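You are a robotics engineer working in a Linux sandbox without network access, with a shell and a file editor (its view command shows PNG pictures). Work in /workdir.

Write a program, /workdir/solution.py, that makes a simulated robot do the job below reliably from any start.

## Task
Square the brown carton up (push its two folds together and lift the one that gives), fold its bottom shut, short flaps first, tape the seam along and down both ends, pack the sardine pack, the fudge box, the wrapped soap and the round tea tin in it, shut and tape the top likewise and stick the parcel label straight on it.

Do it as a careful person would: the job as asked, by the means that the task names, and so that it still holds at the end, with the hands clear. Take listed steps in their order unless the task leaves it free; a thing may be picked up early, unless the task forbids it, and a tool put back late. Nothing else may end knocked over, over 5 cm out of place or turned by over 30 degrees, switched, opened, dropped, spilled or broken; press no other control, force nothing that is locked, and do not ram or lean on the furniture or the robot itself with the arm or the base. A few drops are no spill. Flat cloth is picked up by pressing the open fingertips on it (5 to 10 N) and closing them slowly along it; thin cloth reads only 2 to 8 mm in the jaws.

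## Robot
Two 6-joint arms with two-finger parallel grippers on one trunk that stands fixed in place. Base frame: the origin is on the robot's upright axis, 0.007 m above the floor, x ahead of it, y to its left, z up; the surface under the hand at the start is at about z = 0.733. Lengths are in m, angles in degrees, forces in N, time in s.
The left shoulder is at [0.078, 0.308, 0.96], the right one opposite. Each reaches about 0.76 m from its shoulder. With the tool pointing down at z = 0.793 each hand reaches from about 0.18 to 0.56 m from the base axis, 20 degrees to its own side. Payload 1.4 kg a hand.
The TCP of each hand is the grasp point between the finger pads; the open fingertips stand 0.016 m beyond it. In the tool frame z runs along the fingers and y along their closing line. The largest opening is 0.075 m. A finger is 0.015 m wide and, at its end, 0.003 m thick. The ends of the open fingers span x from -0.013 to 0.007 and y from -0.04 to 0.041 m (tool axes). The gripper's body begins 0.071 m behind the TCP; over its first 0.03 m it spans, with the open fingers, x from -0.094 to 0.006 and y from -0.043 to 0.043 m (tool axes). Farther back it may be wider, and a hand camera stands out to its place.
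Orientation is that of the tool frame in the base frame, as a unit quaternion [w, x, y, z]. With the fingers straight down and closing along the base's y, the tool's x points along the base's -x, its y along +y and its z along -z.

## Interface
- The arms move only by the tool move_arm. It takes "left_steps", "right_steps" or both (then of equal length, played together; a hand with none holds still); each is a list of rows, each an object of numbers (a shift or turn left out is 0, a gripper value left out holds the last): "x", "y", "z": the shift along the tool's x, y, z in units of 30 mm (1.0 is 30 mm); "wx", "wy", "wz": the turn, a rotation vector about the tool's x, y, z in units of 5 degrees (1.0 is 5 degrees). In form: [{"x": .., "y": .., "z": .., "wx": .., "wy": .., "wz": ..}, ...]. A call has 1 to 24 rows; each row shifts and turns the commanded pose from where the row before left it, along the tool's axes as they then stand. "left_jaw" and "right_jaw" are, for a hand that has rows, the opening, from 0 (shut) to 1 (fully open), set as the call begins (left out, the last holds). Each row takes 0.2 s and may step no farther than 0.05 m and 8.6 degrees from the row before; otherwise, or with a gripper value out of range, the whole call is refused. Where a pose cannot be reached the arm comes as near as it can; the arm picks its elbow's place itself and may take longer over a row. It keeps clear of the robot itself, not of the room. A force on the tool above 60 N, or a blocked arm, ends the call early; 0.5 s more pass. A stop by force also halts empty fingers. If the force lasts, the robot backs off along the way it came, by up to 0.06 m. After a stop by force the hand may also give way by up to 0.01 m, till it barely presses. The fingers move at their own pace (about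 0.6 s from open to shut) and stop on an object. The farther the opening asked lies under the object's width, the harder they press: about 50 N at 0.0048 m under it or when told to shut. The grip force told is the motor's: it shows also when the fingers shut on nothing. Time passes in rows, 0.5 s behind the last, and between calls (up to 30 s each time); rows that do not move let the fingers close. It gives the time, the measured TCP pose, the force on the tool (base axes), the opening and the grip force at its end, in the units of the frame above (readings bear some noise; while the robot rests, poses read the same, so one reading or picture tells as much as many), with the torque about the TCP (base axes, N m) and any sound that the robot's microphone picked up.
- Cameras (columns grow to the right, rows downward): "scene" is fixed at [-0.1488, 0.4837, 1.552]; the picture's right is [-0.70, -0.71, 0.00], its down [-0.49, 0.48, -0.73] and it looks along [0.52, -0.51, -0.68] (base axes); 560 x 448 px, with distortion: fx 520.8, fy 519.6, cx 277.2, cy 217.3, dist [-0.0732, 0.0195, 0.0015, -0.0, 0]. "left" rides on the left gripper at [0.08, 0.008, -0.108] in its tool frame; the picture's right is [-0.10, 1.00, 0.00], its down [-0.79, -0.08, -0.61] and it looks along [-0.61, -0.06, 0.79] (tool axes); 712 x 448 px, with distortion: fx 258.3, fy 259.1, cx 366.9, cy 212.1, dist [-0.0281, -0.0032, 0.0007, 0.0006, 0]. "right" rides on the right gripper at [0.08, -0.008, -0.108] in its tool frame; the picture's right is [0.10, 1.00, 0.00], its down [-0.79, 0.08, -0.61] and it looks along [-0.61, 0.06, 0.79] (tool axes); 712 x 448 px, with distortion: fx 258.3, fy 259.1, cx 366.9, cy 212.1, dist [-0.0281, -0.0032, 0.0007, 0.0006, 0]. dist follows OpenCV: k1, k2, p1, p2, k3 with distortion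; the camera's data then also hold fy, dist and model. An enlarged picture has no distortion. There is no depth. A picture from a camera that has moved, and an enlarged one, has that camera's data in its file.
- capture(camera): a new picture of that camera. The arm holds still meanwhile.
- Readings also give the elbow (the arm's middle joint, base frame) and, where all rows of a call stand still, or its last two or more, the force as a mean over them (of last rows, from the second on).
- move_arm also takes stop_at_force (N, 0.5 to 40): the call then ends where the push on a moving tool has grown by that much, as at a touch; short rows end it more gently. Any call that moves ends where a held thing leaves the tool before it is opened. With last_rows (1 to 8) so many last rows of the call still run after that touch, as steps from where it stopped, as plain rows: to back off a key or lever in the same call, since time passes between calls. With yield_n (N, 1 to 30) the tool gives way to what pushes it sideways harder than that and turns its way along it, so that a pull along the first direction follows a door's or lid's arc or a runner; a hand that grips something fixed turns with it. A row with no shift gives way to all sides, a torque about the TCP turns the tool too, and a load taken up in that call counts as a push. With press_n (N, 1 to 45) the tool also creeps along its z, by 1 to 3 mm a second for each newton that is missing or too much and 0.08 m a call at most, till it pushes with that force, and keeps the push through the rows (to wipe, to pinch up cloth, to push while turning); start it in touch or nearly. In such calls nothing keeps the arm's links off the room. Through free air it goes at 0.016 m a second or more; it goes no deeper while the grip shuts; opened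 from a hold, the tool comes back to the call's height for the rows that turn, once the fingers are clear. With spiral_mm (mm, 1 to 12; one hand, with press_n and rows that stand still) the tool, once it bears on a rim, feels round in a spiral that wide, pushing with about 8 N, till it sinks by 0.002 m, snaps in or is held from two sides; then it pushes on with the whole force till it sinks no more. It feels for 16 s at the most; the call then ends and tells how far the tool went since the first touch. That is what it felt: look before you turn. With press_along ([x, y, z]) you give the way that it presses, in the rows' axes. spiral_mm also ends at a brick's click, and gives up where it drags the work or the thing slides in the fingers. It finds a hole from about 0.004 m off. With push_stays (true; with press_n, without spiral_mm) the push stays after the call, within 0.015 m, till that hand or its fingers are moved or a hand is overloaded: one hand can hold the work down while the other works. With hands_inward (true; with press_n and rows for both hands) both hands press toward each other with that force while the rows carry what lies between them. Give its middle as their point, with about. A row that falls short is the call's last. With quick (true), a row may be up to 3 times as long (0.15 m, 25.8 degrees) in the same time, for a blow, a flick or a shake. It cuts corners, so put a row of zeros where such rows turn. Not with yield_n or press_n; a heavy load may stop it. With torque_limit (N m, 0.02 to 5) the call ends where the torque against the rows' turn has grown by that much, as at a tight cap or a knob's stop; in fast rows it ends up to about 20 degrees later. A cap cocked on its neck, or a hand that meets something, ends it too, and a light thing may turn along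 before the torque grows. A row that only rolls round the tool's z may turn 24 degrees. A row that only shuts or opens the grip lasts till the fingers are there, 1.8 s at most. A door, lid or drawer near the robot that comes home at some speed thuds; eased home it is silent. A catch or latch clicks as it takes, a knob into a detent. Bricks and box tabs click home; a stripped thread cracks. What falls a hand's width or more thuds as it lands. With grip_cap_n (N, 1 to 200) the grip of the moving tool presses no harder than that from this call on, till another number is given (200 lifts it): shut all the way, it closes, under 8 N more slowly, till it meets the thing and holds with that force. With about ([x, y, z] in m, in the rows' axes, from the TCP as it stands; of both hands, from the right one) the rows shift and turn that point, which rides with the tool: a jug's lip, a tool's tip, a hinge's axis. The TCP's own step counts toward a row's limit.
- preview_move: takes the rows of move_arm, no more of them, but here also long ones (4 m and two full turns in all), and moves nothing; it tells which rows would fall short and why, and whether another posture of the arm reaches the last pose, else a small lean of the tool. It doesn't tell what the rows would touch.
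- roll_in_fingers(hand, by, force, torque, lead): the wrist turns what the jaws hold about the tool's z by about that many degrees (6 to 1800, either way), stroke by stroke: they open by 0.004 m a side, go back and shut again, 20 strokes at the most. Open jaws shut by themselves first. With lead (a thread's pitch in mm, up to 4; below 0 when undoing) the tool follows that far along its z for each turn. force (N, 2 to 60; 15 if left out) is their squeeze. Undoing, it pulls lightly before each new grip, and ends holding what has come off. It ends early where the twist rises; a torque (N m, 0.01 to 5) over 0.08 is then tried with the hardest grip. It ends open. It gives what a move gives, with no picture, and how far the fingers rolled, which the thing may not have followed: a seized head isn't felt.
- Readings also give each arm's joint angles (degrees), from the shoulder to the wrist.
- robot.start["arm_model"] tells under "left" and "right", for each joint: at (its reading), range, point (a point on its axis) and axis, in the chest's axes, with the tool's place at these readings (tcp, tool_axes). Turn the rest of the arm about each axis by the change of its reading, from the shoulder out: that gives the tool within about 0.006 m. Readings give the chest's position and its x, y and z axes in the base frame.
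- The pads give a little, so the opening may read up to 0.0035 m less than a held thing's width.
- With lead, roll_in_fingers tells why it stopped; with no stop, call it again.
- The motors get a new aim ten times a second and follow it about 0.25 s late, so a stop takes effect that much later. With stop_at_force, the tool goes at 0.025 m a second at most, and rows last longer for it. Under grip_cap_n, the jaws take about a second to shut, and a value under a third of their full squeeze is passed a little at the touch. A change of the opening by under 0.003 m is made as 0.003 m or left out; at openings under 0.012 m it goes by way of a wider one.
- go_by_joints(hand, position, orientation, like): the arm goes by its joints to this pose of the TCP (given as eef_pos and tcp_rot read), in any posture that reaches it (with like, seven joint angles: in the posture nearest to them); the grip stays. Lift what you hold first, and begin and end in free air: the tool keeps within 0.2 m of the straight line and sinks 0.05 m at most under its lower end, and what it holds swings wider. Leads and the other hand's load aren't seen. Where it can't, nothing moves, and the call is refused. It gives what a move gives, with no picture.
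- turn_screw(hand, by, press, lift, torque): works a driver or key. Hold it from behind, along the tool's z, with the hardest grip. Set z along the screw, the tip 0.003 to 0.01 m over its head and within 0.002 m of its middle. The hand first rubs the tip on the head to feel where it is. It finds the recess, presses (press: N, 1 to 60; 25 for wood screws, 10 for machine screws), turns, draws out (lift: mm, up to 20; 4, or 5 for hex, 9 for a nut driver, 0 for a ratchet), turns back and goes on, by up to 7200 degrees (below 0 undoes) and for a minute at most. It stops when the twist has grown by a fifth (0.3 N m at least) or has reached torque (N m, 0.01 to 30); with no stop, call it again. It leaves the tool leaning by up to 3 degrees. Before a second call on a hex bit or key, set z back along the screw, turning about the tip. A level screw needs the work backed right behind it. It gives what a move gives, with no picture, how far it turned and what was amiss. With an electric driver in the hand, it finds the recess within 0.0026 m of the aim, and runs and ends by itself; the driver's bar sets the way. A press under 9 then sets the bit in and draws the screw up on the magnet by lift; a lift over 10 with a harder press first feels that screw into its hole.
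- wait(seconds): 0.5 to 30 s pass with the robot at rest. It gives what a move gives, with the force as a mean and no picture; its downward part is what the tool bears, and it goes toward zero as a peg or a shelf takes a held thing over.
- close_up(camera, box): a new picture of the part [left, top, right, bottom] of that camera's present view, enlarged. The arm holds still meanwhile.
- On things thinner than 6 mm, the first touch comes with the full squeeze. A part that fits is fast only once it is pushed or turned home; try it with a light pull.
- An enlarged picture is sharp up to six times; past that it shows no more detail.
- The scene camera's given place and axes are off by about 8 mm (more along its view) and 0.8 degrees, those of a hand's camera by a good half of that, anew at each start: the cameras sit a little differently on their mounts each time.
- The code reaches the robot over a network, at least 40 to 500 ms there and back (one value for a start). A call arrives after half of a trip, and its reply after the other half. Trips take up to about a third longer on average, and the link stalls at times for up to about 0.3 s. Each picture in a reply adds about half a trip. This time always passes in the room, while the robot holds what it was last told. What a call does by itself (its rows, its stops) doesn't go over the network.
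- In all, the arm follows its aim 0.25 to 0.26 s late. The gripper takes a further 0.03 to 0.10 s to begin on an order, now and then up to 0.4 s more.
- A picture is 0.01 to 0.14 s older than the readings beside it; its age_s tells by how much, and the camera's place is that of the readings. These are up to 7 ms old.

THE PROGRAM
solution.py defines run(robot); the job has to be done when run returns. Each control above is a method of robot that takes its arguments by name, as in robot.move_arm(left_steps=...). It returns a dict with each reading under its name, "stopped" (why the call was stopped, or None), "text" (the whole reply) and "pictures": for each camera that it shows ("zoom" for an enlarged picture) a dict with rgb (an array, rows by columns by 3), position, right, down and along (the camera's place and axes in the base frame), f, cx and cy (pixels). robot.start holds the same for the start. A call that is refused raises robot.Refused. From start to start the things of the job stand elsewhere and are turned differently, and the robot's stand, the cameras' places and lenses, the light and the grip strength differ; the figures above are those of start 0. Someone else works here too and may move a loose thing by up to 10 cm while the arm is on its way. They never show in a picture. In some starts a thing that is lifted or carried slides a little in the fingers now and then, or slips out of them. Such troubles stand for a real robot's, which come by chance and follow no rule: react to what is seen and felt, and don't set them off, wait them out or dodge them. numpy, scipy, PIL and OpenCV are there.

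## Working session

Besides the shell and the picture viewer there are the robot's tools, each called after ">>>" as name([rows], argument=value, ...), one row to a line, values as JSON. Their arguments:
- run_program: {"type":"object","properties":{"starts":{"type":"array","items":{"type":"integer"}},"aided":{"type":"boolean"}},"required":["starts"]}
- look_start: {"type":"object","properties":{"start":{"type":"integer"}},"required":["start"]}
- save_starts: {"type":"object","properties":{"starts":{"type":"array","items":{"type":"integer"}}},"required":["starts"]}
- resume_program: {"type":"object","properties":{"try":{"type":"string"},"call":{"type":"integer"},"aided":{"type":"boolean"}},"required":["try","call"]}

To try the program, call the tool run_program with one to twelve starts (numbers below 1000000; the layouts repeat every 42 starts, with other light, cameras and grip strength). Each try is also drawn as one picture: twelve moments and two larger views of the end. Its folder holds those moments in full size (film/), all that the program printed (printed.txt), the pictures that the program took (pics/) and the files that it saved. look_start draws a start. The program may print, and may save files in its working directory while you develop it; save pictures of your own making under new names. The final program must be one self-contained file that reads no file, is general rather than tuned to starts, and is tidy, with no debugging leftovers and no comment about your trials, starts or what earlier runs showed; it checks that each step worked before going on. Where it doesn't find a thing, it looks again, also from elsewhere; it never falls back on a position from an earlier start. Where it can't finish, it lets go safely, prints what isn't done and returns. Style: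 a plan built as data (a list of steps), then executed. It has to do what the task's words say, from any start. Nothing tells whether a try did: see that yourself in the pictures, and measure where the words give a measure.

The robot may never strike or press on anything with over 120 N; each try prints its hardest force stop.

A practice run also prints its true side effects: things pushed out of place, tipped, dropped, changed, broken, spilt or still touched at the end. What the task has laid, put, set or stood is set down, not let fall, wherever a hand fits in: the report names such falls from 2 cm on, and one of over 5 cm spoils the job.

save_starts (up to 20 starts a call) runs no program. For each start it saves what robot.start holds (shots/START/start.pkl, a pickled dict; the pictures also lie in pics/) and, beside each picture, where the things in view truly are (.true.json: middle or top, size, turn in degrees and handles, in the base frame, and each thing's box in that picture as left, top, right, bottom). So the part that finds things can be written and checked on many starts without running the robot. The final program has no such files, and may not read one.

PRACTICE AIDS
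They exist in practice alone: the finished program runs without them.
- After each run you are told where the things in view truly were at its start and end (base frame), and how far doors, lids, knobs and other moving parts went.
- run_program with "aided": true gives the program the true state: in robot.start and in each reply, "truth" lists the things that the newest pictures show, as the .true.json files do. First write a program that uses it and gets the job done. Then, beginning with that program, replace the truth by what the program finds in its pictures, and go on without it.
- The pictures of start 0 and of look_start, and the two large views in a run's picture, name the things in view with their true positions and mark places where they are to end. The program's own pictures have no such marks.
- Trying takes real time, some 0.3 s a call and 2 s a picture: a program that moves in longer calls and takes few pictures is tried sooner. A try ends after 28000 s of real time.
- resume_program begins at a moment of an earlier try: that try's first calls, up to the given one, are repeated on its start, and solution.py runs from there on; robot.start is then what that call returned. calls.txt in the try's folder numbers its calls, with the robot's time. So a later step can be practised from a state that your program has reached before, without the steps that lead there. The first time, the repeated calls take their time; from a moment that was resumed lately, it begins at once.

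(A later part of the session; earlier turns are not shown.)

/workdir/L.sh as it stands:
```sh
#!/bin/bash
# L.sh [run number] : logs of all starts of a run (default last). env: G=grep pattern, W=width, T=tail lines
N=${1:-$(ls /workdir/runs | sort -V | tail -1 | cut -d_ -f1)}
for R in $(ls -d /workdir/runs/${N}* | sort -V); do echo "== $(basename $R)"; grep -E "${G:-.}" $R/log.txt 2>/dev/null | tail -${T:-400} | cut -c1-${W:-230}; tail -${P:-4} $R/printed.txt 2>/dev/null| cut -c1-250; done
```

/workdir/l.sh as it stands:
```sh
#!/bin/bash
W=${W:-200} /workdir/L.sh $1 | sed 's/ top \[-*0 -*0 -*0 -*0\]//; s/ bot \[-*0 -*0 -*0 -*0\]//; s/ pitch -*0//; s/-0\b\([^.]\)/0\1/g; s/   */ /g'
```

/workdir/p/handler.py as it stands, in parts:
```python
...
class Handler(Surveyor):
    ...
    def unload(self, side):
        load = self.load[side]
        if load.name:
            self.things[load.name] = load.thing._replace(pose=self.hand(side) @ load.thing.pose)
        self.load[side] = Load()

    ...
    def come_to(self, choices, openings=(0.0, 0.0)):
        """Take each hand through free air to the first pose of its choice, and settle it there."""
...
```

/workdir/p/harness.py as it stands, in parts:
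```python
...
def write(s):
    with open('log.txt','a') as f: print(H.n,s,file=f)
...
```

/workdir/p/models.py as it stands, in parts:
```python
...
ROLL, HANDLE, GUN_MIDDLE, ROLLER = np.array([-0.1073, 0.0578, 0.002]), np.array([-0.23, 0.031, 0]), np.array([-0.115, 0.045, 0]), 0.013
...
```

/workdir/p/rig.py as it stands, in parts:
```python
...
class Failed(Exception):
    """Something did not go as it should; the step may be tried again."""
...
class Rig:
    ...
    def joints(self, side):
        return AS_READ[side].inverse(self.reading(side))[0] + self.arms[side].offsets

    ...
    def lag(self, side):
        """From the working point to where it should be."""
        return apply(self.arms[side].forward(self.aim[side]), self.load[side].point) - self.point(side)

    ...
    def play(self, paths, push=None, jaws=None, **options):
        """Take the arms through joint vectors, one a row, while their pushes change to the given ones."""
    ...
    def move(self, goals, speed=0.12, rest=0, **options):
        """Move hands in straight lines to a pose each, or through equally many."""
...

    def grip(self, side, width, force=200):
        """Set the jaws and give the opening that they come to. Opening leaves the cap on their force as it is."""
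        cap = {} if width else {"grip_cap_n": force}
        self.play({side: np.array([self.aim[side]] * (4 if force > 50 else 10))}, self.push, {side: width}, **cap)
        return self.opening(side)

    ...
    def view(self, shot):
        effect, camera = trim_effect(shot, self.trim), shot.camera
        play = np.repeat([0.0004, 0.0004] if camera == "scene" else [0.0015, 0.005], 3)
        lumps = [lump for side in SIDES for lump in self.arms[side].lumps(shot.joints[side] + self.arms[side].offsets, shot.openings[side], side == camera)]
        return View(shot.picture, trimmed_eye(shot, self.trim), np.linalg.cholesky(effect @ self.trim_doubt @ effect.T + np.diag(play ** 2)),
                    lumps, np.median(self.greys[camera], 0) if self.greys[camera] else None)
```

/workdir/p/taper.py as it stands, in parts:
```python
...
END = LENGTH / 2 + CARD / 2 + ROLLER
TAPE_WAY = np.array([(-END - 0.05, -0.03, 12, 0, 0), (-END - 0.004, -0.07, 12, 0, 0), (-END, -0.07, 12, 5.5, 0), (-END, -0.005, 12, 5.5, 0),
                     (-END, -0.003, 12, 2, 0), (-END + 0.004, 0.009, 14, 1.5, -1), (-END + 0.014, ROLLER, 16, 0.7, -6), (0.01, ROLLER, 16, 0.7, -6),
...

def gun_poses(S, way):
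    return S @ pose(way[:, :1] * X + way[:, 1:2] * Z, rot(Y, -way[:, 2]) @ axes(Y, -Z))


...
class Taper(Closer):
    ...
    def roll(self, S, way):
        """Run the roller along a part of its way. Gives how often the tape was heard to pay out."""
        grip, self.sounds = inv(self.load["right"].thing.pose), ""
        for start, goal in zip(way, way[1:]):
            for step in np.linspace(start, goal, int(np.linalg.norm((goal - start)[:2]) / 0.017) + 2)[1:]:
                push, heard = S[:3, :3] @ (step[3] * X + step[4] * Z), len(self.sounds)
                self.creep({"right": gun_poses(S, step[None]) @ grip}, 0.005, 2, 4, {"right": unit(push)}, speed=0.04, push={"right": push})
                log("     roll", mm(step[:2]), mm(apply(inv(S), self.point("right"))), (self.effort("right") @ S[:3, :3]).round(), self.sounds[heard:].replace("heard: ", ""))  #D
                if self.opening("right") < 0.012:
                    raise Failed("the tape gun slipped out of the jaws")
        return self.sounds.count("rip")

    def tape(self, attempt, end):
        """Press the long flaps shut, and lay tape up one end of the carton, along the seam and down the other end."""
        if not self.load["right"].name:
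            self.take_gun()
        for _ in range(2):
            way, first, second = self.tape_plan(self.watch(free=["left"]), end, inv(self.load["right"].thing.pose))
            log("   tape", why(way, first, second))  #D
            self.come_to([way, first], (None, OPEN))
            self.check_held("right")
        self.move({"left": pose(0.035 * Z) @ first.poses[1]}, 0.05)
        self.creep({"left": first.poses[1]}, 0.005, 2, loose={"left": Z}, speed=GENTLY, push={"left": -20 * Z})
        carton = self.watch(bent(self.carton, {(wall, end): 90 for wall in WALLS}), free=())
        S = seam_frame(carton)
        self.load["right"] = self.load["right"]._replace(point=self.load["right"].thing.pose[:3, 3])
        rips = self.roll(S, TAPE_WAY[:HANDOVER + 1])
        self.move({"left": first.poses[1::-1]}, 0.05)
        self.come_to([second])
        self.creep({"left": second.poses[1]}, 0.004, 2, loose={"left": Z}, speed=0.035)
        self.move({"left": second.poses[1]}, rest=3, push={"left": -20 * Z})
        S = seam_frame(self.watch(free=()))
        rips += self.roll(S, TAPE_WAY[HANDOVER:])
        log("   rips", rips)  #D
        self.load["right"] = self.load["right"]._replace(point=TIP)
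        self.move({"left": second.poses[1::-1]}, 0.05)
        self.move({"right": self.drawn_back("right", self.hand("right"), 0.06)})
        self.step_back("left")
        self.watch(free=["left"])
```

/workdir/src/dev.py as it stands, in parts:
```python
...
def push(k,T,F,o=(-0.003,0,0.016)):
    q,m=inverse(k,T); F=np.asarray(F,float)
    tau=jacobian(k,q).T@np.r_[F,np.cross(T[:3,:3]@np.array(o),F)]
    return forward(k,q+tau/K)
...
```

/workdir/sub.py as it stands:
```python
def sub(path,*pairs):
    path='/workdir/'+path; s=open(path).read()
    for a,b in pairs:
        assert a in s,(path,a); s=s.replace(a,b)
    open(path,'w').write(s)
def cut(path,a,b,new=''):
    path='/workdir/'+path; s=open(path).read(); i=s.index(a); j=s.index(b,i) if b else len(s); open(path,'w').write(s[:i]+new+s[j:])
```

```bash
cd /workdir && cat p/handler.py && ./l.sh 069_start3 | tail -70
```

```text
from survey import *

# ---------------------------------------------------------------- keeping track of the things, picking and placing

FAIR, DOABLE = 3.0, 9.0
GUN_WEIGHT = 5.0


def ground(T, table):
    """The level frame on the table under a pose, with x along its heading."""
    return pose([*T[:2, 3], table], rot(Z, heading(T[:3, 0])))


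def resting(carton, table):
    """The carton, let down or raised till it touches the table."""
    return carton._replace(pose=pose((table - corners(shape("carton", carton))[:, 2].min()) * Z) @ carton.pose)


def astray(name, one, other):
    """How far a thing in one state sticks out of where it is in the other."""
    first, second = (shape(name, thing) for thing in (one, other))
    points = np.concatenate([corners([s]) if s.sides == 4 else apply(s.pose, np.r_[np.eye(3), -np.eye(3)] * s.half) for s in first])
    return np.min([distance(points, solid) for solid in second], 0).max()


def cheapest_of(first_costs, plan, most=120):
    """Make plans in the order of their first costs for as long as that may pay. Gives the least sum of costs and its plan."""
    best = np.inf, None
    for n in np.argsort(first_costs)[:most]:
        if first_costs[n] + 0.5 < best[0]:
            cost, made = plan(n)
            best = cheapest([best, (first_costs[n] + cost, made)])
    return best


class Handler(Surveyor):
    """Keeps track of the things, which may be moved meanwhile, and of what the hands hold."""

    @property
    def carton(self):
        return self.things["carton"]

    def find_near(self, name, views):
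        """The best sighting of a loose thing where it was, or else round about."""
        thing, blockers = self.things[name], self.blockers(name)
        seen = refit(name, views, thing, blockers, form=np.full(len(thing.form), 0.02))
        if seen.score < 0.45:
            area = np.repeat(thing.pose[:2, 3], 2) + [-0.16, 0.16, -0.16, 0.16]
            ways = [way._replace(form=thing.form) for way in stances(name, self.table)]
            seen = max(seen, search(name, views, ways, area, blockers, lift=0.003, form=np.full(len(thing.form), 0.02)), key=lambda s: s.score + 0.08 * (s is seen))
        return seen

    def review(self):
        """Look over the bench, and note which of the loose things have been moved."""
        views = self.look()
        for name in self.things.keys() & {"feeder", "tape gun", *GOODS}:
            seen = self.find_near(name, views)
            if seen.score > 0.45 and astray(name, seen.thing, self.things[name]) > 0.012:
                peek("seen", self, name, views, seen)  #D
                self.things[name] = seen.thing

    def hold(self, side, name, thing, grip):
        """From now on the thing, given in the tool's frame, rides with the hand."""
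        self.things.pop(name, None)
        weight, middle = (GUN_WEIGHT, apply(thing.pose, GUN_MIDDLE)) if name == "tape gun" else (0.8 * (name in GOODS), TIP)
        self.load[side] = Load(balls_round(shape(name, thing), pose()), weight, middle, TIP, name, thing, grip)

    def check_held(self, side):
        """See that the hand still has its thing, and how that sits in the jaws by now."""
        load, hand = self.load[side], self.hand(side)
        if self.opening(side) < 0.012:
            raise Failed(f"the {load.name} slipped out of the jaws")

        def slid(v, frame=hand):
            return load.thing._replace(pose=frame @ nudge(v) @ load.thing.pose)

        views = self.look(around=corners(shape(load.name, slid(np.zeros(6)))))
        result = fit(views, lambda v: shape(load.name, slid(v)), np.zeros(6), [0.006, 0.002, 0.006, 0.02, 0.15, 0.02], self.blockers(), 0.006)
        peek("fit", load.name, views, result.eyes, shape(load.name, slid(result.values)), result.match)  #D
        log("   held", load.name, result.match, result.count, mm(result.values[:3]), np.degrees(result.values[3:]).round(), peek("held", load.name, slid(result.values)))  #D
        if result.match > 0.4:
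            self.hold(side, load.name, slid(result.values, pose()), load.grip @ inv(nudge(result.values)))

    def unload(self, side):
        load = self.load[side]
        if load.name:
            self.things[load.name] = load.thing._replace(pose=self.hand(side) @ load.thing.pose)
        self.load[side] = Load()

    def release(self, side, opening):
        """Ease the push off, so that the hand stays where it is, and open the jaws."""
        self.unload(side)
        self.bias[side] = np.zeros(6)
        self.play({side: np.array([self.joints(side)] * 2)})
        self.grip(side, opening)

    def make_way(self, choice):
        """Take the other hand away if it is near where this one is to go."""
        other, Q = OTHER[choice.side], self.arms[choice.side].inverse(choice.poses)[0]
        mine, theirs = (self.arms[side].balls(q, hand_parts(0)[2])[0].reshape(-1, 3) for side, q in ((choice.side, Q), (other, self.joints(other))))
        if np.linalg.norm(mine[:, None] - theirs, axis=2).min() < 0.22:
            self.lookout(other, choice.poses[-1][:3, 3], 0.5, 0.42)

    def fit_carton(self, views, guess, play):
        """Fit the carton, and try other angles for each flap that doesn't show where it should."""
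        options = dict(blockers=self.blockers("carton"), lift=0.002, tilt=1.0)
        seen = refit("carton", views, guess, form=play, **options)
        for n, hinge in enumerate(HINGES[1:], 1):
            if play[n] > 5 and seen.fit.proof[3 + n] < 8 * (hinge[0] in LONG) and seen.score > SEEN:
                others = [refit("carton", views, bent(seen.thing, {hinge: a}), shift=0.003, twist=1, form=np.where(np.arange(9) == n, 15, 2),
                                spans=(20, 8, 4), **options) for a in range(0, 121, 24)]
                seen = max([seen] + others, key=lambda s: s.fit.proof.sum() + 3 * (s is seen))
        return seen

    def watch(self, *guesses, free=SIDES):
        """Look at the carton, and take the best fit from these guesses of its state. The free hands may move to see more."""
        guesses = guesses or [self.carton]
        middle = guesses[0].pose[:3, 3]
        play = np.array([8 if hinge == "corner" or ENDS[hinge[1]] * guesses[0].pose[2, 2] > -0.5 else 2 for hinge in HINGES])
        for attempt in range(3):
            for side in free if attempt else ():
                self.lookout(side, middle, 0.3 + 0.12 * attempt, 0.3 - 0.1 * attempt)
            views = self.look(around=None if attempt else middle + 1.2 * (corners(shape("carton", guesses[0])) - middle))
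            found = [self.fit_carton(views, guess, play) for guess in guesses]
            for guess in guesses if max(seen.score for seen in found) < 0.55 else ():
                way = guess._replace(pose=inv(ground(guess.pose, 0)) @ guess.pose)
                yaws = heading(guess.pose[:3, 0]) + np.arange(-80, 81, 10)
                for place in likely_places(views, shape("carton", way), np.repeat(middle[:2], 2) + [-0.2, 0.2, -0.2, 0.2], yaws, 3):
                    found.append(self.fit_carton(views, way._replace(pose=place @ way.pose), play))
            seen = max(found, key=lambda s: s.score)
            peek("seen", self, "carton", views, seen)  #D
            if seen.score > 0.5 - 0.05 * attempt:
                self.things["carton"] = seen.thing
                return seen.thing
        raise Failed("the carton is not as it should be")

    def find_carton(self):
        self.watch(*[bent(self.carton, {"corner": a}) for a in (2, 25, 50, 75, 100)])

    def check_still(self, carton, within=0.012):
        """With the hands about to touch it: see that the carton is where it was."""
        far, turned = gap(self.watch(carton, free=()).pose, carton.pose)
        if far > within or turned > 5:
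            raise Failed("the carton was moved")

    def step_back(self, *sides):
        for side in sides or SIDES:
            self.lookout(side, self.carton.pose[:3, 3])

    def back_off(self):
        """After a mishap: let go of the carton, if a hand has it, and take both hands away."""
        self.restart()
        for side in SIDES:
            try:
                if not self.load[side].weight and 0.001 < self.opening(side) < 0.03:
                    self.grip(side, 0.04)
                self.move({side: self.drawn_back(side, self.hand(side), 0.05)}, 0.08)
            except Failed as failure:
                print(f"While backing off: {failure}.")
        for side in SIDES + SIDES[:1]:
            try:
                self.lookout(side, self.carton.pose[:3, 3] if "carton" in self.things else np.array([0.45, -0.2, self.table]))
            except Failed as failure:
                print(f"While backing off: {failure}.")

    def crowding(self, places, solids, others, room, overhang):
        """What it costs to move solids by each of these poses: for nearness to the others and to the rim of the free table."""
        balls = balls_round(solids, pose())
        centres = carry(places, balls)
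        near = np.min([(distance(centres, solid) - balls[:, 3]).min(-1) for solid in others], 0)
        outward = unit(np.roll(self.free, -1, 0) - self.free)[:, ::-1] * [1, -1]
        beyond = (centres[..., :2] @ outward.T - (outward * self.free).sum(1)).max((-1, -2))
        return 6 * np.maximum(0, 1 - near / room) ** 2 + 20 * (near < 0) + (np.maximum(0, beyond) / overhang) ** 2

    def come_to(self, choices, openings=(0.0, 0.0)):
        """Take each hand through free air to the first pose of its choice, and settle it there."""
        for choice in choices:
            if choice.cost > DOABLE:
                raise Failed(f"the {choice.side} hand lacks reach or room")
        for choice, opening in zip(choices, openings):
            self.go(choice.side, choice.poses[0], opening)
        self.creep({choice.side: choice.poses[0] for choice in choices}, tries=2)
== 069_start3
277 begin 06:16:33 (/workdir/runs/065_start3/ck0277.pkl 1.4)
280 seen carton 0.83/0.83 590 [390 -197 134] yaw 119 roll -180 c 88 top [1 2 0 -1] bot [93 -2 74 -1] ERR [0 -1 -2] -0.5 [0 0 2 0 0 0 0 -1 0]
280 long (back bottom) ((left 2.51 margin 23 lack [0 0 0 0.1 0.5 0] q [-39 8 15 -1 -21 6]) (right 3.71 margin 8 lack [0 0.8 0 0.8] q [-1 15 3 80 45 70]))
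285 seen carton 0.85/0.85 436 [392 -197 134] yaw 119 roll -180 c 88 top [2 2 0 -1] bot [95 -2 75 -2] ERR [2 -1 -2] -0.6 [0 0 0 0 0 2 0 1 0]
298 (bent 3 [0 0 -1] [0 0 -4]) TRUE [389 -195 136] yaw 119 roll 180 c 88 top [1 1 0 0] bot [88 70 89 -3]
301 seen carton 0.85/0.85 227 [389 -197 135] yaw 119 roll -180 c 88 top [2 2 0 -1] bot [87 69 88 -3] ERR [0 -1 -1] -0.3 [0 0 1 0 0 -1 -1 -1 0]
311 push 1 6.5 (([2 -1 4] [-1 -2 -3]))
312 push 2 5.63 (([2 -3 -1] [1 -1 -4]))
313 (91) TRUE [384 -199 136] yaw 120 roll -180 c 88 top [1 0 0 0] bot [90 90 90 -1]
314 long (front bottom) ((l 1.2))
319 seen carton 0.84/0.84 275 [387 -200 135] yaw 119 roll -180 c 88 top [1 1 0 1] bot [89 90 89 -2] ERR [3 -1 -1] -0.6 [0 0 0 0 -1 -1 0 -1 0]
325 (bent 2 [-1 2 -2] [0 1 -4]) TRUE [388 -198 136] yaw 118 roll -180 c 88 top [1 1 0 2] bot [90 90 90 70]
331 seen carton 0.71/0.71 282 [389 -197 136] yaw 118 roll -179 c 88 top [1 3 0 -1] bot [88 50 90 73] ERR [1 0 0] -0.5 [0 0 3 0 -2 -2 -31 0 3]
341 push 1 6.5 (([2 -1 5] [1 -1 -5]))
342 push 2 5.44 (([1 -1 1] [1 -1 -5]))
343 (91) TRUE [393 -194 136] yaw 114 roll 180 c 92 top [1 1 0 0] bot [90 53 90 90]
352 seen carton 0.82/0.82 546 [398 -191 135] yaw 115 roll -180 c 90 top [2 2 0 0] bot [87 53 88 49] ERR [0 -2 -1] -0.4 [0 0 1 0 0 0 0 0 -1]
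352 STEP 7 fold_long | sim 537 wall 133 cpu 6
352 pick tape gun ((right 2.64 margin 6 lack [0 0] q [-72 67 -51 62 17 99]))
357 seen tape gun 0.76/0.76 134 [518 -820 28] 8 ERR [-2 -7 0] -0.8 []
362 gripped 22 22 57.7
366 held tape gun 0.587 114 [2 0 0] [1 -1 1] (ERR [-1 -5 4] roller [-1 -6 4])
369 seen carton 0.84/0.84 336 [397 -192 136] yaw 115 roll -180 c 90 top [2 1 0 1] bot [87 52 87 50] ERR [0 -4 0] -0.2 [0 0 0 0 1 0 -1 0 0]
369 tape ((r 0) (l 0.2) (l 1.1))
378 held tape gun 0.587 167 [3 -1 1] [0 0 0] (ERR [2 -2 0] roller [2 -4 0])
381 seen carton 0.89/0.89 198 [400 -189 136] yaw 115 roll -180 c 90 top [2 1 0 0] bot [87 53 85 49] ERR [3 -1 0] -0.3 [0 0 0 0 0 -1 0 -2 -2]
381 tape ((r 0) (l 0.1) (l 1.3))
387 held tape gun 0.578 169 [0 -1 1] [0 0 0] (ERR [3 -2 -1] roller [2 -2 -1])
389 strain left:(149 27) 8
392 seen carton 0.83/0.83 177 [399 -185 127] yaw 116 roll -180 pitch 1 c 90 top [2 1 -1 -1] bot [90 88 90 89] ERR [0 4 -8] 0 [0 0 0 -1 -1 0 -2 0 -1]
394 roll [-176 -40] [-175 -1 -41] [0 1 0] 
396 roll [-164 -50] [-165 -2 -51] [0 1 0] 
397 roll [-153 -60] [-149 -1 -59] [-1 1 1] 
398 roll [-141 -70] [-143 -3 -68] [0 1 0] 
399 roll [-137 -70] [-137 -2 -67] [5 0 -1] 
400 roll [-137 -54] [-137 -2 -55] [5 1 0] 
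401 roll [-137 -38] [-138 -1 -38] [5 1 0] rip
402 roll [-137 -21] [-138 0 -22] [5 0 0] rip
403 roll [-137 -5] [-137 -2 -5] [5 1 0] rip
404 roll [-137 -3] [-141 -1 -1] [2 0 0] 
406 roll [-133 9] [-130 -2 14] [1 1 -1] 
408 roll [-123 13] [-140 8 -12] [1 0 -3] rip
410 roll [-106 13] [-139 4 -17] [3 -1 -2] 
412 roll [-90 13] [-138 -1 -21] [5 1 -1] rip
414 roll [-73 13] [-138 -5 -18] [6 1 0] 
416 roll [-57 13] [-135 -8 -14] [8 1 0] 
418 roll [-40 13] [-134 -10 -7] [9 1 0] rip
420 roll [-23 13] [-126 -14 -3] [9 0 0] 
422 roll [-7 13] [-121 -16 3] [10 -1 -2] 
424 roll [10 13] [-113 -18 1] [11 1 0] 
430 strain left:(137 26) 5
433 seen carton 0.49/0.49 127 [300 -111 126] yaw 34 roll -179 pitch 1 c 90 top [2 1 -1 -1] bot [87 88 90 89] ERR [-19 -82 -10] -80.3 [2 1 1 -1 0 -3 -2 0 -1]
436 seen carton 0.50/0.50 130 [301 -109 125] yaw 35 roll -179 c 90 top [2 1 -1 -1] bot [89 130 89 89] ERR [-18 -80 -11] -79.5 [2 1 1 -1 -1 0 40 0 -1]
436 FAILED tape the right arm cannot go that way
```

```bash
cd /workdir && cat p/models.py p/harness.py p/trace_dev.py
```

```text
from sight import *

# ---------------------------------------------------------------- the things' shapes

# A thing's form is the list of values that its shape takes besides its pose.
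Thing = namedtuple("Thing", "pose form", defaults=((),))

# The carton's frame rides on its front wall: origin in the middle of the squared carton, x along the seam,
# z towards its top. Its form is the corner's angle and those of its eight flaps, inward from straight.
LENGTH, WIDTH, HEIGHT, FLAP, CARD = 0.244, 0.174, 0.101, 0.085, 0.004
WALLS = ("left", "back", "right", "front")
SHORT, LONG = WALLS[::2], WALLS[1::2]
ENDS = {"top": 1, "bottom": -1}
HINGES = ["corner"] + [(wall, end) for end in ENDS for wall in WALLS]

# Colour, usual half sizes and number of sides.
GOODS = {"sardine pack": ("yellow", (0.052, 0.028, 0.0135), 4), "fudge box": ("purple", (0.05, 0.024, 0.018), 4),
         "wrapped soap": ("pink", (0.0385, 0.0245, 0.014), 4), "tea tin": ("green", (0.0255, 0.0255, 0.0195), 24)}

# The tape gun's frame: origin in the roller, x away from the handle, y towards the roll.
ROLL, HANDLE, GUN_MIDDLE, ROLLER = np.array([-0.1073, 0.0578, 0.002]), np.array([-0.23, 0.031, 0]), np.array([-0.115, 0.045, 0]), 0.013

# The label's frame: x from its free end towards the feeder's back.
LABEL, FEEDER_HEIGHT = (0.057, 0.038, 0.0003), 0.0745


def carton_plates(carton):
    """Walls and flaps, each with x along the crease, y outward and z away from the middle or the crease."""
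    B, form = carton
    turns = rot(Z, np.array([-form[0], 0, 180 - form[0], 180]))
    along, across = (LENGTH - CARD) * X / 2, (WIDTH - CARD) * turns[2, :, 0] / 2
    walls = B @ pose(np.array([along, across, -along, -across]) + across - (WIDTH - CARD) * Y / 2, turns) @ pose(CARD / 2 * Y)
    halves, rims = np.tile([WIDTH - CARD, LENGTH - CARD], 2) / 2, np.tile([HEIGHT / 2 - 0.0035, HEIGHT / 2], 2)
    plates = {wall: Solid(W, (half, CARD / 2, rim), "card") for wall, W, half, rim in zip(WALLS, walls, halves, rims)}
    for (end, s), angles in zip(ENDS.items(), np.reshape(form[1:], (2, 4))):
        poses = walls @ np.diag([s, 1, s, 1]) @ pose(rims[:, None] * Z, rot(X, angles)) @ pose(FLAP / 2 * Z)
        plates.update({(wall, end): Solid(F, (half - 0.002, CARD / 2, FLAP / 2), "card") for wall, F, half in zip(WALLS, poses, halves)})
    return plates


def angle(carton, hinge):
    return carton.form[HINGES.index(hinge)]


def flap_angles(carton, walls, end):
    return np.array([angle(carton, (wall, end)) for wall in walls])


def bent(carton, angles):
    """The carton with other angles at some hinges."""
    return carton._replace(form=np.array([angles.get(hinge, now) for hinge, now in zip(HINGES, carton.form)], float))


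def shape(name, thing):
    """The solids that make up a thing."""
    if name == "carton":
        return list(carton_plates(thing).values())
    if name in GOODS:
        colour, half, sides = GOODS[name]
        return [Solid(thing.pose @ pose((thing.form[0] - 1) * half[2] * Z), np.multiply(half, thing.form[0]), colour, sides)]
    return moved(thing.pose, {
        "tape gun": [Solid(pose(ROLL), (0.053, 0.053, 0.024), "orange", 24), Solid(pose(ROLL), (0.0355, 0.0355, 0.026), "blue", 24),
                     Solid(pose(HANDLE), (0.0635, 0.011, 0.014), "blue"), Solid(pose([-0.022, 0.008, 0]), (0.035, 0.018, 0.027))],
        "feeder": [Solid(pose(), LABEL, "white"), Solid(pose([0.0305, 0, -0.038]), (0.053, 0.059, 0.0365), "dark")],
        "label": [Solid(pose(), LABEL, "white")],
        "leaflet": [Solid(turn(Y, 29.5) @ pose(0.152 * Z), (0.001, 0.212, 0.152), "white"),
                    Solid(turn(Y, 29.5) @ pose([0.045, 0, 0.14]), (0.04, 0.19, 0.13))]}[name])


def stances(name, table):
    """The ways in which a thing may lie on the table, at the base frame's axis."""
    if name == "carton":
        return [Thing(pose((table + (WIDTH + CARD) / 2) * Z, rot(X, 90)), np.array([2.0] + [0] * 8))]
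    if name in GOODS:
        half = GOODS[name][1]
        return [Thing(pose((table + half[k]) * Z, R), np.ones(1)) for k, R in ((2, np.eye(3)), (1, rot(X, 90)), (0, rot(Y, 90)))]
    return [Thing(pose((table + {"tape gun": 0.029, "feeder": FEEDER_HEIGHT, "leaflet": -0.007}[name]) * Z))]


Sighting = namedtuple("Sighting", "thing score spread fit")


def refit(name, views, thing, blockers=(), shift=0.015, twist=6.0, lift=0.001, tilt=0.2, form=None, **options):
    """Fit a thing to the views, starting from where it is thought to be."""
    def placed(v):
        return Thing(pose(thing.pose[:3, 3] + v[:3], expm(np.radians(v[3:6])) @ thing.pose[:3, :3]), v[6:])

    form = np.full(len(thing.form), 0.05) if form is None else form
    spacing = {"carton": 0.012, "leaflet": 0.025}.get(name, 0.006)
    result = fit(views, lambda v: shape(name, placed(v)), np.r_[np.zeros(6), thing.form],
                 np.r_[shift, shift, lift, tilt, tilt, twist, form], blockers, spacing, **options)
    found = placed(result.values)
    score = result.match * min(1, result.count / 30) * min(1, coverage(views, result.eyes, shape(name, found), blockers) / 0.7)
    return Sighting(found, score, result.spread, result)


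def search(name, views, ways, area, blockers=(), **options):
    """The best sighting of a thing anywhere in the area."""
    yaws = np.arange(0, 180, 15) if name in GOODS else np.arange(-50, 51, 10) if name == "feeder" else np.arange(0, 360, 10)
    found = []
    for rank, way in enumerate(ways):
        for place in likely_places(views, shape(name, way), area, yaws, 2 if rank else 4):
            seen = refit(name, views, way._replace(pose=place @ way.pose), blockers, **{"twist": 10, **options})
            found.append((seen.score - 0.08 * (rank > 0), seen))
    return max(found, key=lambda f: f[0])[1]


def search_leaflet(views, table, behind, blockers):
    """The best sighting of the leaflet's stand, which faces the robot from behind the given point."""
    way = stances("leaflet", table)[0].pose
    places = [pose([behind[0] + x, behind[1] + y, 0], rot(Z, yaw)) for x, y, yaw in grid((0.15, 0.23, 0.31, 0.39), (-0.1, 0, 0.1), (-16, 0, 16))]
    return max((refit("leaflet", views, Thing(place @ way), blockers, 0.05, 12, 0.004, spans=(45, 20, 10, 5)) for place in places),
               key=lambda seen: seen.score)
"""development harness: logging, truth comparison, overlays, checkpoints for resume"""
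import os,glob,pickle,time,json,traceback
import trace_dev
from models import *
from PIL import Image
TRUE={'tape gun':'blue tape gun','tea tin':'round tea tin','feeder':'parcel label','label':'parcel label','leaflet':'carton leaflet'}
class H: n=0; T={}; job=None; t0=time.time(); c0=time.process_time(); k=0; pics=True; shots=[]
def write(s):
    with open('log.txt','a') as f: print(H.n,s,file=f)
def note(r):
    for t in r.get('truth',[]): H.T[t['name'].replace('brown carton ','')]=dict(t,n=H.n)
def on_call(rig,name,r):
    H.n+=1; note(r)
    ex=[l[:150] for l in r['text'].split('\n') if l and not l.startswith(('time','stops so far','stopped in','left_','right_','chest','taken','heard')) and 'joints allow' not in l and 'times; it has' not in l]
    if (ex and name!='close_up') or r['stopped']: log('  call',name,r['stopped'],ex)
    for k,p in r.get('pictures',{}).items():
        with open(f'shot{H.n:03d}.pkl','wb') as f: pickle.dump(dict(pic=p,last={a:b for a,b in (r if 'left_eef_pos' in r else rig.reply).items() if a!='pictures'},T=H.T,trim=rig.trim),f)
def true_carton(T=None):
    T=T or H.T; ws=[(T[w+' wall']['n'],T[w+' wall']['now'] if w!='back' else 180-T[w+' wall']['now']) for w in ('left','right','back') if w+' wall' in T]
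    if not ws: return None
    form=np.array([max(ws)[1]]+[T.get(f'{w} {e} flap',{'now':0})['now'] for w,e in HINGES[1:]]); A=[];B=[];n=[]
    for k,s in carton_plates(Thing(pose(),form)).items():
        name='brown carton' if k=='front' else k+' wall' if isinstance(k,str) else f'{k[0]} {k[1]} flap'
        if name in T: A.append(s.pose[:3,3]);B.append(T[name]['centre']);n.append(T[name]['n'])
    m=np.array(n)>=sorted(n)[-3]; A=np.array(A)[m];B=np.array(B)[m]
    R=Rotation.align_vectors(B-B.mean(0),A-A.mean(0))[0].as_matrix()
    return Thing(pose(B.mean(0)-R@A.mean(0),R),form)
def true_thing(name):
    if name=='carton': return true_carton()
    t=H.T.get(TRUE.get(name,name))
    if t is None or name=='leaflet': return None
    T=pose(t['centre'],rot(Z,t['yaw']+90*(name in('feeder','label'))))
    return Thing(T@pose([.1405,-.0495,0]) if name=='tape gun' else T,[t['size'][0]/2/GOODS[name][1][0]] if name in GOODS else [])
def say_carton(c): B=c.pose; return (mm(B[:3,3]-[0,0,H.job.table]),'yaw',round(heading(B[:3,0])),'roll',round(math.degrees(math.atan2(B[2,1],B[2,2]))),'pitch',round(math.degrees(math.asin(B[2,0]))),'c',round(c.form[0]),'top',np.round(c.form[1:5]),'bot',np.round(c.form[5:]))
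def truth(tag='',name='carton'):
    t=true_thing(name)
    if t is None: return log('   ',tag) if tag else None
    log('   ',tag,'TRUE',*(say_carton(t) if name=='carton' else (name,mm(t.pose[:3,3]-[0,0,H.job.table]),round(heading(t.pose[:3,0])),'tilt',H.T[TRUE.get(name,name)].get('tilt'))))
def draw(view,eye,solids):
    img=view.rgb.copy(); img[view.clear<0.5]=img[view.clear<0.5]*[1,1,0.8]+[0,0,35]
    P,o,w,inner=outline(view,eye,solids,TRUNK[:1],0.008)
    for (u,v),i in zip(view.project(P,eye),inner): cv2.circle(img,(int(u*16),int(v*16)),12,(255,255,0) if i else (0,255,0),-1,cv2.LINE_AA,4)
    return img,len(P)
def on_fit(name,views,eyes,solids,score):
    if not H.pics: return
    I=[draw(v,e,solids) for v,e in zip(views,eyes)]
    if len(I)>3: I=sorted(I,key=lambda i:-i[1])[:3]
    h=max(i[0].shape[0] for i in I); img=np.hstack([np.pad(i[0],((0,h-i[0].shape[0]),(0,0),(0,0))) for i in I]); H.k+=1
    cv2.putText(img,f'{H.n} {name} {score:.2f}',(5,25),0,0.8,(255,255,255),2); Image.fromarray(img).save(f'o{H.n:03d}_{H.k:03d}_{name.replace(" ","")}.jpg',quality=90)
def on_seen(job,name,views,seen):
    on_fit(name,views,seen.fit.eyes,shape(name,seen.thing),seen.score); t=true_thing(name); s=seen.thing; e=()
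    if t is not None:
        dy=wrap(heading(s.pose[:3,0])-heading(t.pose[:3,0]),180 if name in GOODS else 360)*(name!='tea tin')
        e=('ERR',mm(s.pose[:3,3]-t.pose[:3,3]),round(dy,1),np.round(np.array(s.form)-t.form,2 if name in GOODS else 0))
    log('  seen',name,'%.2f/%.2f'%(seen.score,seen.fit.match),seen.fit.count,*(say_carton(s) if name=='carton' else (mm(s.pose[:3,3]-[0,0,job.table]),round(heading(s.pose[:3,0])))),*e)
def on_held(name,thing):
    t=H.T.get(TRUE.get(name,name))
    if t is None or H.n-t['n']>3: return ''
    if name!='tape gun': return 'ERR',mm(thing.pose[:3,3]-t['centre'])
    G=thing.pose; e=apply(G,[-.1405,.0495,0])-t['centre']; e2=apply(G,[-.234,.0326,0])-t.get('handles',[[0,0,0]])[0]
    return 'ERR',mm(e),'roller',mm(2.5*e-1.5*e2)
def key(r): return np.r_[r['time'],r['left_joint angles'],r['right_joint angles']]
def checkpoint(job,index,label=''):
    d={k:v for k,v in job.__dict__.items() if k!='robot'}; d['reply']={k:v for k,v in job.reply.items() if k!='pictures'}
    with open(f'ck{H.n:04d}.pkl','wb') as f: pickle.dump(key(job.reply),f); pickle.dump((d,index,H.n,H.T),f)
    log('STEP',index,label,'| sim',round(job.reply['time']),'wall',round(time.time()-H.t0),'cpu',round(time.process_time()-H.c0))
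def restore(job):
    H.job=job; trace_dev.hooks.update(log=write,call=on_call,fit=on_fit,seen=on_seen,truth=truth,held=on_held,checkpoint=checkpoint); r=job.robot.start; index=0; name=''
    if r['time']>0:
        fs=sorted(glob.glob('/workdir/runs/*_'+os.getcwd().split('_')[-1]+'/ck????.pkl'))[::-1]
        e=[np.abs(pickle.load(open(f,'rb'))-key(r)).sum() for f in fs]; name=fs[int(np.argmin(e))],min(e)
        with open(name[0],'rb') as f: pickle.load(f); d,index,H.n,H.T=pickle.load(f)
        job.__dict__.update(d)
    note(r); log('begin',time.strftime('%X'),name); return index
def begin(cls,robot):
    if robot.start['time']>0: job=cls.__new__(cls); job.robot=robot
    else: job=cls(robot)
    return job,restore(job)
"""development-only tracing (lines that use it end in #D and are stripped by build.py)"""
import numpy as np
np.set_printoptions(precision=3, suppress=True, linewidth=200)
hooks={}
def _f(a):
    if isinstance(a,(float,np.floating)): return '%.3g'%a
    if isinstance(a,np.ndarray): return '['+' '.join('%.3g'%round(float(v),3) for v in a.ravel())+']'
    if isinstance(a,(list,tuple)): return '('+' '.join(_f(v) for v in a)+')'
    if isinstance(a,dict): return ' '.join(f'{k}:{_f(v)}' for k,v in a.items())
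    return str(a)
def log(*a):
    s=' '.join(_f(v) for v in a)
    if 'log' in hooks: hooks['log'](s)
    else: print(s)
def mm(v): return (np.asarray(v,float)*1000).round()
def peek(what,*a,**k):
    if what in hooks: return hooks[what](*a,**k)
WHYS={}
def why(*cs,over=2.5): return [WHYS.get(c.cost) if c.cost>over else (c.side[0],round(c.cost,1)) for c in cs if c]
```

```bash
cd /workdir && cat p/planner.py && sed -n 1,30p p/closer.py && grep -n "def look" -A22 p/survey.py | head -60
```

```text
from rig import *

# ---------------------------------------------------------------- planning moves

# One moment of a move: a pose for each candidate, the jaws' opening, the solids to keep off,
# those that the fingertips may touch, balls that cover what is held, and the other arm's joints.
Stage = namedtuple("Stage", "poses opening solids touched held other", defaults=((), np.zeros((0, 4)), None))
Choice = namedtuple("Choice", "cost side poses index")


def tool_turns():
    """An even spread of tool orientations, from level to straight down."""
    n = np.arange(160) + 0.5
    z = 0.05 - 1.05 * n / len(n)
    ways = np.c_[np.sqrt(1 - z * z) * np.cos(2.39996 * n), np.sqrt(1 - z * z) * np.sin(2.39996 * n), z]
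    return (axes(ways, X)[:, None] @ rot(Z, np.arange(0, 360, 20))).reshape(-1, 3, 3)


ANY_TURN = tool_turns()


def tip_at(point, R):
    """Tool poses that put the fingertips at the point."""
    return pose(point - R @ TIP, R)


def balls_round(solids, frame):
    """Balls that roughly cover solids, in the given frame."""
    balls = []
    for solid in moved(inv(frame), solids):
        r = max(min(solid.half), 0.008)
        inside = np.maximum(np.array(solid.half) - r, 0) * (1 if solid.sides == 4 else 0.8)
        centres = grid(*[np.linspace(-h, h, int(2 * h / (r + 0.025)) + 2) if h > 0.005 else [0] for h in inside])
        balls.append(np.c_[apply(solid.pose, centres), np.full(len(centres), r)])
    return np.concatenate(balls)


def viewpoints(side, target, distances, elevations):
    """Tool poses whose camera sees the target just beyond the fingertips."""
    far, around, down, roll = grid(distances, range(0, 360, 15), elevations, range(0, 360, 20)).T
    looking = rot(Z, around) @ rot(Y, down + 90)
    return pose(target - far[:, None] * looking[:, :, 2], looking @ rot(Z, roll) @ rot(X, -18)) @ inv(MOUNT[side])


def stacked(stages):
    return np.array(np.broadcast_arrays(*[np.reshape(stage.poses, (-1, 4, 4)) for stage in stages]))


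def cheapest(choices):
    return min(choices, key=lambda choice: choice[0])


class Planner(Rig):
    """Knows where the things are, and finds postures and ways that keep off them."""

    def __init__(self, robot):
        super().__init__(robot)
        self.table, self.things = 0.74, {}

    def solids(self, *but):
        return [solid for name, thing in self.things.items() if name not in but for solid in shape(name, thing)]

    def cramp(self, side, Q, stage, room=None):
        """How much each ball of the arm lacks of its clearance at each joint vector: 0 for nothing, 1 at a touch."""
        hand = np.vstack(hand_parts(stage.opening) + [stage.held])
        centres, radii = self.arms[side].balls(Q, hand)
        behind = np.ones(len(radii))
        behind[:len(hand)] = np.r_[TIP[2] - hand[:len(hand) - len(stage.held), 2], np.full(len(stage.held), 0.009)]
        want = np.clip(0.3 * behind, 0.004, 0.022) if room is None else np.full(len(radii), room)
        firm = (behind > 0.01) | (room is not None)
        lack = np.maximum(1 - (centres[..., 2] - radii - self.table - 1.5 * (room or 0)) / want, 0) * firm
        flat = centres.reshape(-1, len(radii), 3)
        middles = flat.mean(0)
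        sweep = np.linalg.norm(flat - middles, axis=2).max(0) + radii + want
        for solids, counted in ((list(stage.solids) + TRUNK, True), (stage.touched, firm)):
            for solid in solids:
                near = np.flatnonzero((distance(middles, solid) < sweep) & counted)
                if len(near):
                    lack[..., near] = np.maximum(lack[..., near], 1 - (distance(centres[..., near, :], solid) - radii[near]) / want[near])
        big = np.flatnonzero((radii > 0.0075) | (behind < 0.005))
        own = big[big < len(hand)]
        upper = carry(self.arms[side].frames(Q)[1], np.outer([0, 0.06, 0.12, 0.18], [0, 0, 1, 0]))
        pole = SHOULDER[side] + np.outer([-0.09, -0.04, 0.02], Z)
        for others, size in ((upper, 0.045), (pole, 0.062)):
            apart = np.linalg.norm(centres[..., own, None, :] - others[..., None, :, :], axis=-1).min(-1) - radii[own] - size
            lack[..., own] = np.maximum(lack[..., own], 1.5 - apart / 0.03)
        if stage.other is not None:
            other = OTHER[side]
            others, sizes = self.arms[other].balls(stage.other, np.vstack(hand_parts(self.opening(other)) + [self.load[other].balls]))
            mine = centres[..., big, :]
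            apart = np.sqrt(np.maximum((mine ** 2).sum(-1)[..., None] + (others ** 2).sum(-1) - 2 * mine @ others.T, 0))
            lack[..., big] = np.maximum(lack[..., big], 1 - ((apart - sizes).min(-1) - radii[big]) / 0.03)
        return lack

    def rate(self, side, stages, prefer=0.0, stay=0.01, slack=np.inf):
        """What each candidate costs in reach and clearance; those that cannot come within slack of the best get no cost."""
        Q, margin = self.arms[side].inverse(stacked(stages))
        margin = np.minimum(margin, 84 - np.degrees(np.abs(Q[..., 4]))).min(0)
        cost = prefer + 2 * np.maximum(0, 1 - margin / 20) ** 2 + (12 - margin) * (margin < 2) + stay * ((Q[0] - self.aim[side]) ** 2).sum(-1)
        cost = cost + 10 * (np.abs(np.diff(Q, axis=0)) > 2.2).any((0, 2))
        order, total = np.argsort(cost), np.full(len(cost), np.inf)
        for first in range(0, min(len(order), 1500), 150):
            batch = order[first:first + 150]
            if first and cost[batch[0]] > min(total.min() + slack, cost.min() + 10):
                break
            lack = np.array([self.cramp(side, q[batch], stage).max(-1) for q, stage in zip(Q, stages)])
            total[batch] = cost[batch] + 4 * lack.max(0) ** 2
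            if total[batch].min() == total.min():  #D
                n = total[batch].argmin()  #D
                self.why = (side, round(total.min(), 2), "margin", round(margin[batch[n]]), "lack", lack[:, n].round(1), "q", np.degrees(Q[0, batch[n]]).round())  #D
        return total

    def choose(self, side, stages, prefer=0.0, stay=0.01):
        """The candidate that is best within reach and clear of things at all stages."""
        total = self.rate(side, stages, prefer, stay, -0.2)
        WHYS[total.min()] = self.why  #D
        return Choice(total.min(), side, stacked(stages)[:, total.argmin()], total.argmin())

    def route(self, side, goal, stage):
        """Joint vectors, a row apart, along a smooth way to the goal that keeps off everything."""
        start, chance = self.aim[side], np.random.default_rng(int(10 * self.reply["time"]))

        def ways(bows, count):
            u = (0.5 - 0.5 * np.cos(np.linspace(0, math.pi, count)))[:, None]
            return start + u * (goal - start) + np.hstack([9 * u * (1 - u) ** 3, 16 * (u - u * u) ** 2, 9 * u ** 3 * (1 - u)]) @ bows

        ends = self.cramp(side, np.array([start, goal]), stage, 0.03)
        ends = np.maximum(ends, np.minimum(0.3, ends.max(1, keepdims=True)))
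        places = self.arms[side].forward(np.array([start, goal]))[:, :3, 3]

        def costs(bows):
            Q = ways(bows, 26)[:, 1:-1]
            away = np.linalg.norm(self.arms[side].forward(Q)[..., None, :3, 3] - places, axis=-1)
            lack = np.maximum(self.cramp(side, Q, stage, 0.03) - (ends * np.clip(1.1 - away[..., None] / 0.15, 0, 1)).max(-2), 0).max(-1)
            low = np.minimum(np.maximum(self.arms[side].limits()[0] + 0.1, [-3, -1.3, -1.2, -3, -1.3, -3]), np.minimum(start, goal))
            high = np.maximum(np.minimum(self.arms[side].limits()[1] - 0.1, [3, 3, 3, 3, 1.3, 3]), np.maximum(start, goal))
            beyond = np.maximum(0, np.maximum(low - Q, Q - high)).sum((1, 2))
            length = np.linalg.norm(np.diff(Q, axis=1) * [1, 1, 1, 0.5, 0.5, 0.3], axis=2).sum(1)
            return 5 * (lack ** 2).sum(1) + 20 * beyond, length, lack.max(1)

        raised = np.array([[0, -0.3, 0, 0.3, 0, 0], [0, 0, -0.3, 0.3, 0, 0], [0, -0.3, -0.1, 0, 0, 0], [0, -0.3, 0.15, 0, 0, 0]])
        bows = np.concatenate([np.zeros((1, 3, 6))] + [raised[:, None] * np.array(shares)[:, None] * size for size in (0.4, 1, 1.8)
                                                       for shares in ((1, 0, 0), (0, 0, 1), (0.8, 0, 0.8))])
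        for width in (0.3, 0.2, 0.4, 0.15, 0.3, 0.1, 0.15, 0.07, 0.05, 0.03):
            harm, length, worst = costs(bows)
            order = np.argsort(harm + length)
            best = bows[order[0]]
            if harm[order[0]] < 0.1:
                break
            noise = chance.normal(size=(50, 3, 6)) * width * chance.uniform(0.1, 1, (50, 3, 1))
            bows = np.concatenate([bows[order[:5]], bows[order[np.arange(50) % 5]] * chance.uniform(0.8, 1.1, (50, 1, 1)) + noise])
        if harm[order[0]] > 0.3:  #D
            log("   route", side, "harm", harm[order[0]], "worst", worst[order[0]], "ends", ends, "length", length[order[0]])  #D
        if worst[order[0]] > 0.9:
            raise Failed(f"the {side} arm has no free way")
        Q = ways(best, 100)
        far, turned = gap(self.arms[side].forward(Q[:-1]), self.arms[side].forward(Q[1:]))
        rows = np.r_[0, np.cumsum(np.max([far / 0.04, turned / 7, np.abs(np.diff(Q, axis=0)).max(1) / 0.17], 0))]
        at = np.linspace(0, rows[-1], int(rows[-1]) + 2)[1:]
        return np.transpose([np.interp(np.r_[at[:-1], rows[-1] - min(0.3, 0.3 * rows[-1]), rows[-1]], rows, column) for column in Q.T])

    def go(self, side, goal, opening=None, but=()):
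        """Take a hand through free air to a pose."""
        widest = max(self.opening(side), opening or 0)
        stage = Stage(goal, widest, self.solids(*but), (), self.load[side].balls, self.joints(OTHER[side]))
        self.bias[side] = np.zeros(6)
        self.play({side: self.route(side, self.arms[side].inverse(goal)[0], stage)}, jaws=None if opening is None else {side: opening})
        if not self.load[side].weight:
            self.learn_friction(side)

    def drawn_back(self, side, start, up):
        """A pose this much higher that the hand can go straight to."""
        steps = np.c_[grid((-0.06, -0.03, 0, 0.03, 0.06), (-0.06, -0.03, 0, 0.03, 0.06)), np.full(25, up)]
        stages = [Stage(pose(share * steps) @ start, self.opening(side), (), self.solids(), self.load[side].balls, self.joints(OTHER[side]))
                  for share in (0.3, 0.6, 1)]
        return self.choose(side, stages, 5 * np.hypot(*steps[:, :2].T)).poses[-1]

    def lookout(self, side, target, far=0.42, aside=0.3):
        """Take a hand out of the other's way, to where its camera sees the target."""
        poses = viewpoints(side, target, far * np.array([0.7, 0.85, 1, 1.15, 1.3]), (35, 45, 55, 65, 75))
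        eyes = (poses @ MOUNT[side])[:, :3, 3] - target
        prefer = (30 * (np.linalg.norm(eyes, axis=1) - far) ** 2 + 4 * (unit(eyes)[:, 2] - 0.75) ** 2
                  + 60 * np.maximum(0, aside - SIGN[side] * (poses[:, 1, 3] - target[1])) ** 2
                  + 200 * np.maximum(0, self.table + 0.24 - poses[:, 2, 3]) ** 2 + 200 * np.maximum(0, 0.15 - poses[:, 0, 3]) ** 2)
        Q, margin = self.arms[side].inverse(poses)
        fair = margin > min(0, margin.max() - 5)
        poses, prefer = poses[fair], prefer[fair]
        parts = self.arms[side].balls(Q[fair], hand_parts(0)[3])[0] - target
        prefer += np.maximum(0, 1 - np.linalg.norm(np.cross(parts, unit(self.scene["position"] - target)), axis=2) / 0.2).mean(1) * 3
        stage = Stage(poses, OPEN, self.solids(), other=self.joints(OTHER[side]))
        self.go(side, self.choose(side, [stage], prefer, 0.03).poses[0])
from former import *

# ---------------------------------------------------------------- folding the flaps shut

# What it takes at a fingertip to fold a short flap and a long one.
FLAP_FORCES = 3.5, 6.5

# A long flap keeps the short ones down when it is half shut. Two that are no more than ajar can be pressed shut with one open hand.
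HALF_SHUT, AJAR = 50, 40

# The middle of the fingers' slanting backs, in the tool frame.
BACKS = np.array([-0.048, 0, -0.0235])


def spring_back(most):
    """The angle at which a flap comes to rest after it was folded this far."""
    return 0.66 * (most - 12)


def seam_frame(carton):
    """A level frame in the middle of the upper end's shut face, with x along the seam towards the robot's left."""
    along = unit(carton.pose[:3, 0] * [1, 1, 0])
    middle = np.mean([carton_plates(carton)[wall].pose[:3, 3] for wall in WALLS], 0) + (HEIGHT / 2 + CARD) * Z
    return pose(middle, axes(Z, along * np.sign(along @ [-0.5, 0.87, 0])))


def touching(plate, points, turns):
    """Tool poses with the shut tips at points on a plate, backed off till the hand just touches it; and by how far."""
    balls, poses = np.vstack(hand_parts(0)), tip_at(apply(plate.pose, points), turns)
    local = carry(inv(plate.pose) @ poses, balls)
19:    def look(self, cameras=CAMERAS, around=None):
20-        return [self.view(self.shoot(camera, around)) for camera in cameras]
21-
22-    def calibration_poses(self, side, middle, count):
23-        """Postures that see the flat carton and between them tell most about the arm's trim."""
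24-        poses = viewpoints(side, middle, (0.3, 0.38, 0.46), (40, 52, 64, 78))
25-        Q, margin = self.arms[side].inverse(poses)
26-        Q = Q[(margin > 10) & (np.abs(Q[:, 4]) < 1.2) & (poses[:, 2, 3] > self.table + 0.16) & (poses[:, 0, 3] > 0.15)]
27-        Q = Q[self.cramp(side, Q, Stage(None, OPEN, self.solids(), other=self.joints(OTHER[side])), 0.05).max(-1) == 0]
28-        Q = Q[::len(Q) // 150 + 1]
29-        effects = np.array([trim_effect(Shot(side, None, {side: q}, None), self.trim) / np.repeat([0.002, 0.006], 3)[:, None] for q in Q])
30-        known, chosen = np.diag(TRIM_SPREAD ** -2), []
31-        for _ in range(count if len(Q) else 0):
32-            options = known + np.swapaxes(effects, 1, 2) @ effects
33-            n = np.argmax(np.linalg.slogdet(options)[1])
34-            known, effects[n] = options[n], 0
35-            chosen.append(Q[n])
36-        return chosen
37-
38-    def solve_trim(self, shots):
39-        """Set the trim, the flat carton's pose and the table's height so that the shots agree. Gives the share that do."""
40-        carton, first_table = self.things["carton"], self.table
41-        for spans in ((45, 20, 12, 6, 4), (12, 6, 4)):
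```

```bash
cd /workdir && python3 - <<'E'
from sub import *
sub('p/rig.py',
('''        play = np.repeat([0.0004, 0.0004] if camera == "scene" else [0.0015, 0.005], 3)
''','''        play = np.repeat([0.0004, 0.0004] if camera == "scene" else np.multiply([0.0015, 0.005], 1 + np.linalg.norm(self.push[camera]) / 3), 3)
'''),
('''    def grip(self, side, width, force=200):''','''    def ease(self, side, push=(0, 0, 0)):
        """Let a hand stay where it is, with no strain left in the arm but this push."""
        self.bias[side] = np.zeros(6)
        self.play({side: np.array([self.joints(side)] * 2)}, {side: np.array(push)})

    def grip(self, side, width, force=200):'''))
sub('p/handler.py',
('''        """Ease the push off, so that the hand stays where it is, and open the jaws."""
        self.unload(side)
        self.bias[side] = np.zeros(6)
        self.play({side: np.array([self.joints(side)] * 2)})
''','''        self.unload(side)
        self.ease(side)
'''))
s=open('p/taper.py').read()
a=s.index('TAPE_WAY = '); b=s.index('def gun_poses')
s=s[:a]+'''TAPE_WAY = np.array([(-END - 0.05, -0.03, 12, 0, 0), (-END - 0.004, -0.07, 12, 0, 0), (-END, -0.07, 12, 5.5, 0), (-END, -0.008, 12, 5.5, 0),
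                     (-END, -0.006, 12, 1, 0), (-END + 0.002, 0.015, 14, 0.5, 0), (-END + 0.03, ROLLER + 0.002, 16, 0.5, 0),
                     (-END + 0.03, ROLLER, 16, 0.7, -6), (0.01, ROLLER, 16, 0.7, -6), (END - 0.045, ROLLER, -25, 0.7, -6),
                     (END - 0.025, ROLLER, -30, 0, -6), (END - 0.025, ROLLER, -30, 0, -1), (END + 0.002, 0.012, -40, 0, 0),
                     (END + 0.002, -0.014, -45, 0, 0), (END, -0.014, -45, -5.5, 0), (END, -0.07, -45, -5.5, 0), (END + 0.004, -0.07, -45, 0, 0),
                     (END + 0.06, -0.02, -45, 0, 0)])
HANDOVER = 8


'''+s[b:]
open('p/taper.py','w').write(s)
sub('p/taper.py',
('''                    raise Failed("the tape gun slipped out of the jaws")
        return''','''                    raise Failed("the tape gun slipped out of the jaws")
                if np.linalg.norm(self.lag("right")) > 0.022:
                    raise Failed("the tape gun's roller left its way")
        return'''),
('''        self.move({"left": first.poses[1::-1]}, 0.05)
        self.come_to([second])''','''        self.ease("right", -5 * Z)
        self.move({"left": first.poses[1::-1]}, 0.05)
        self.come_to([second])'''))
E
grep -n '"tape"' p/sight.py
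```

```text
6:COLOURS = {"card": (54, 27, 0.17, 0.68), "tape": (52, 22, 0.55, 1.5), "yellow": (81, 13, 0.65, 3.0),
```

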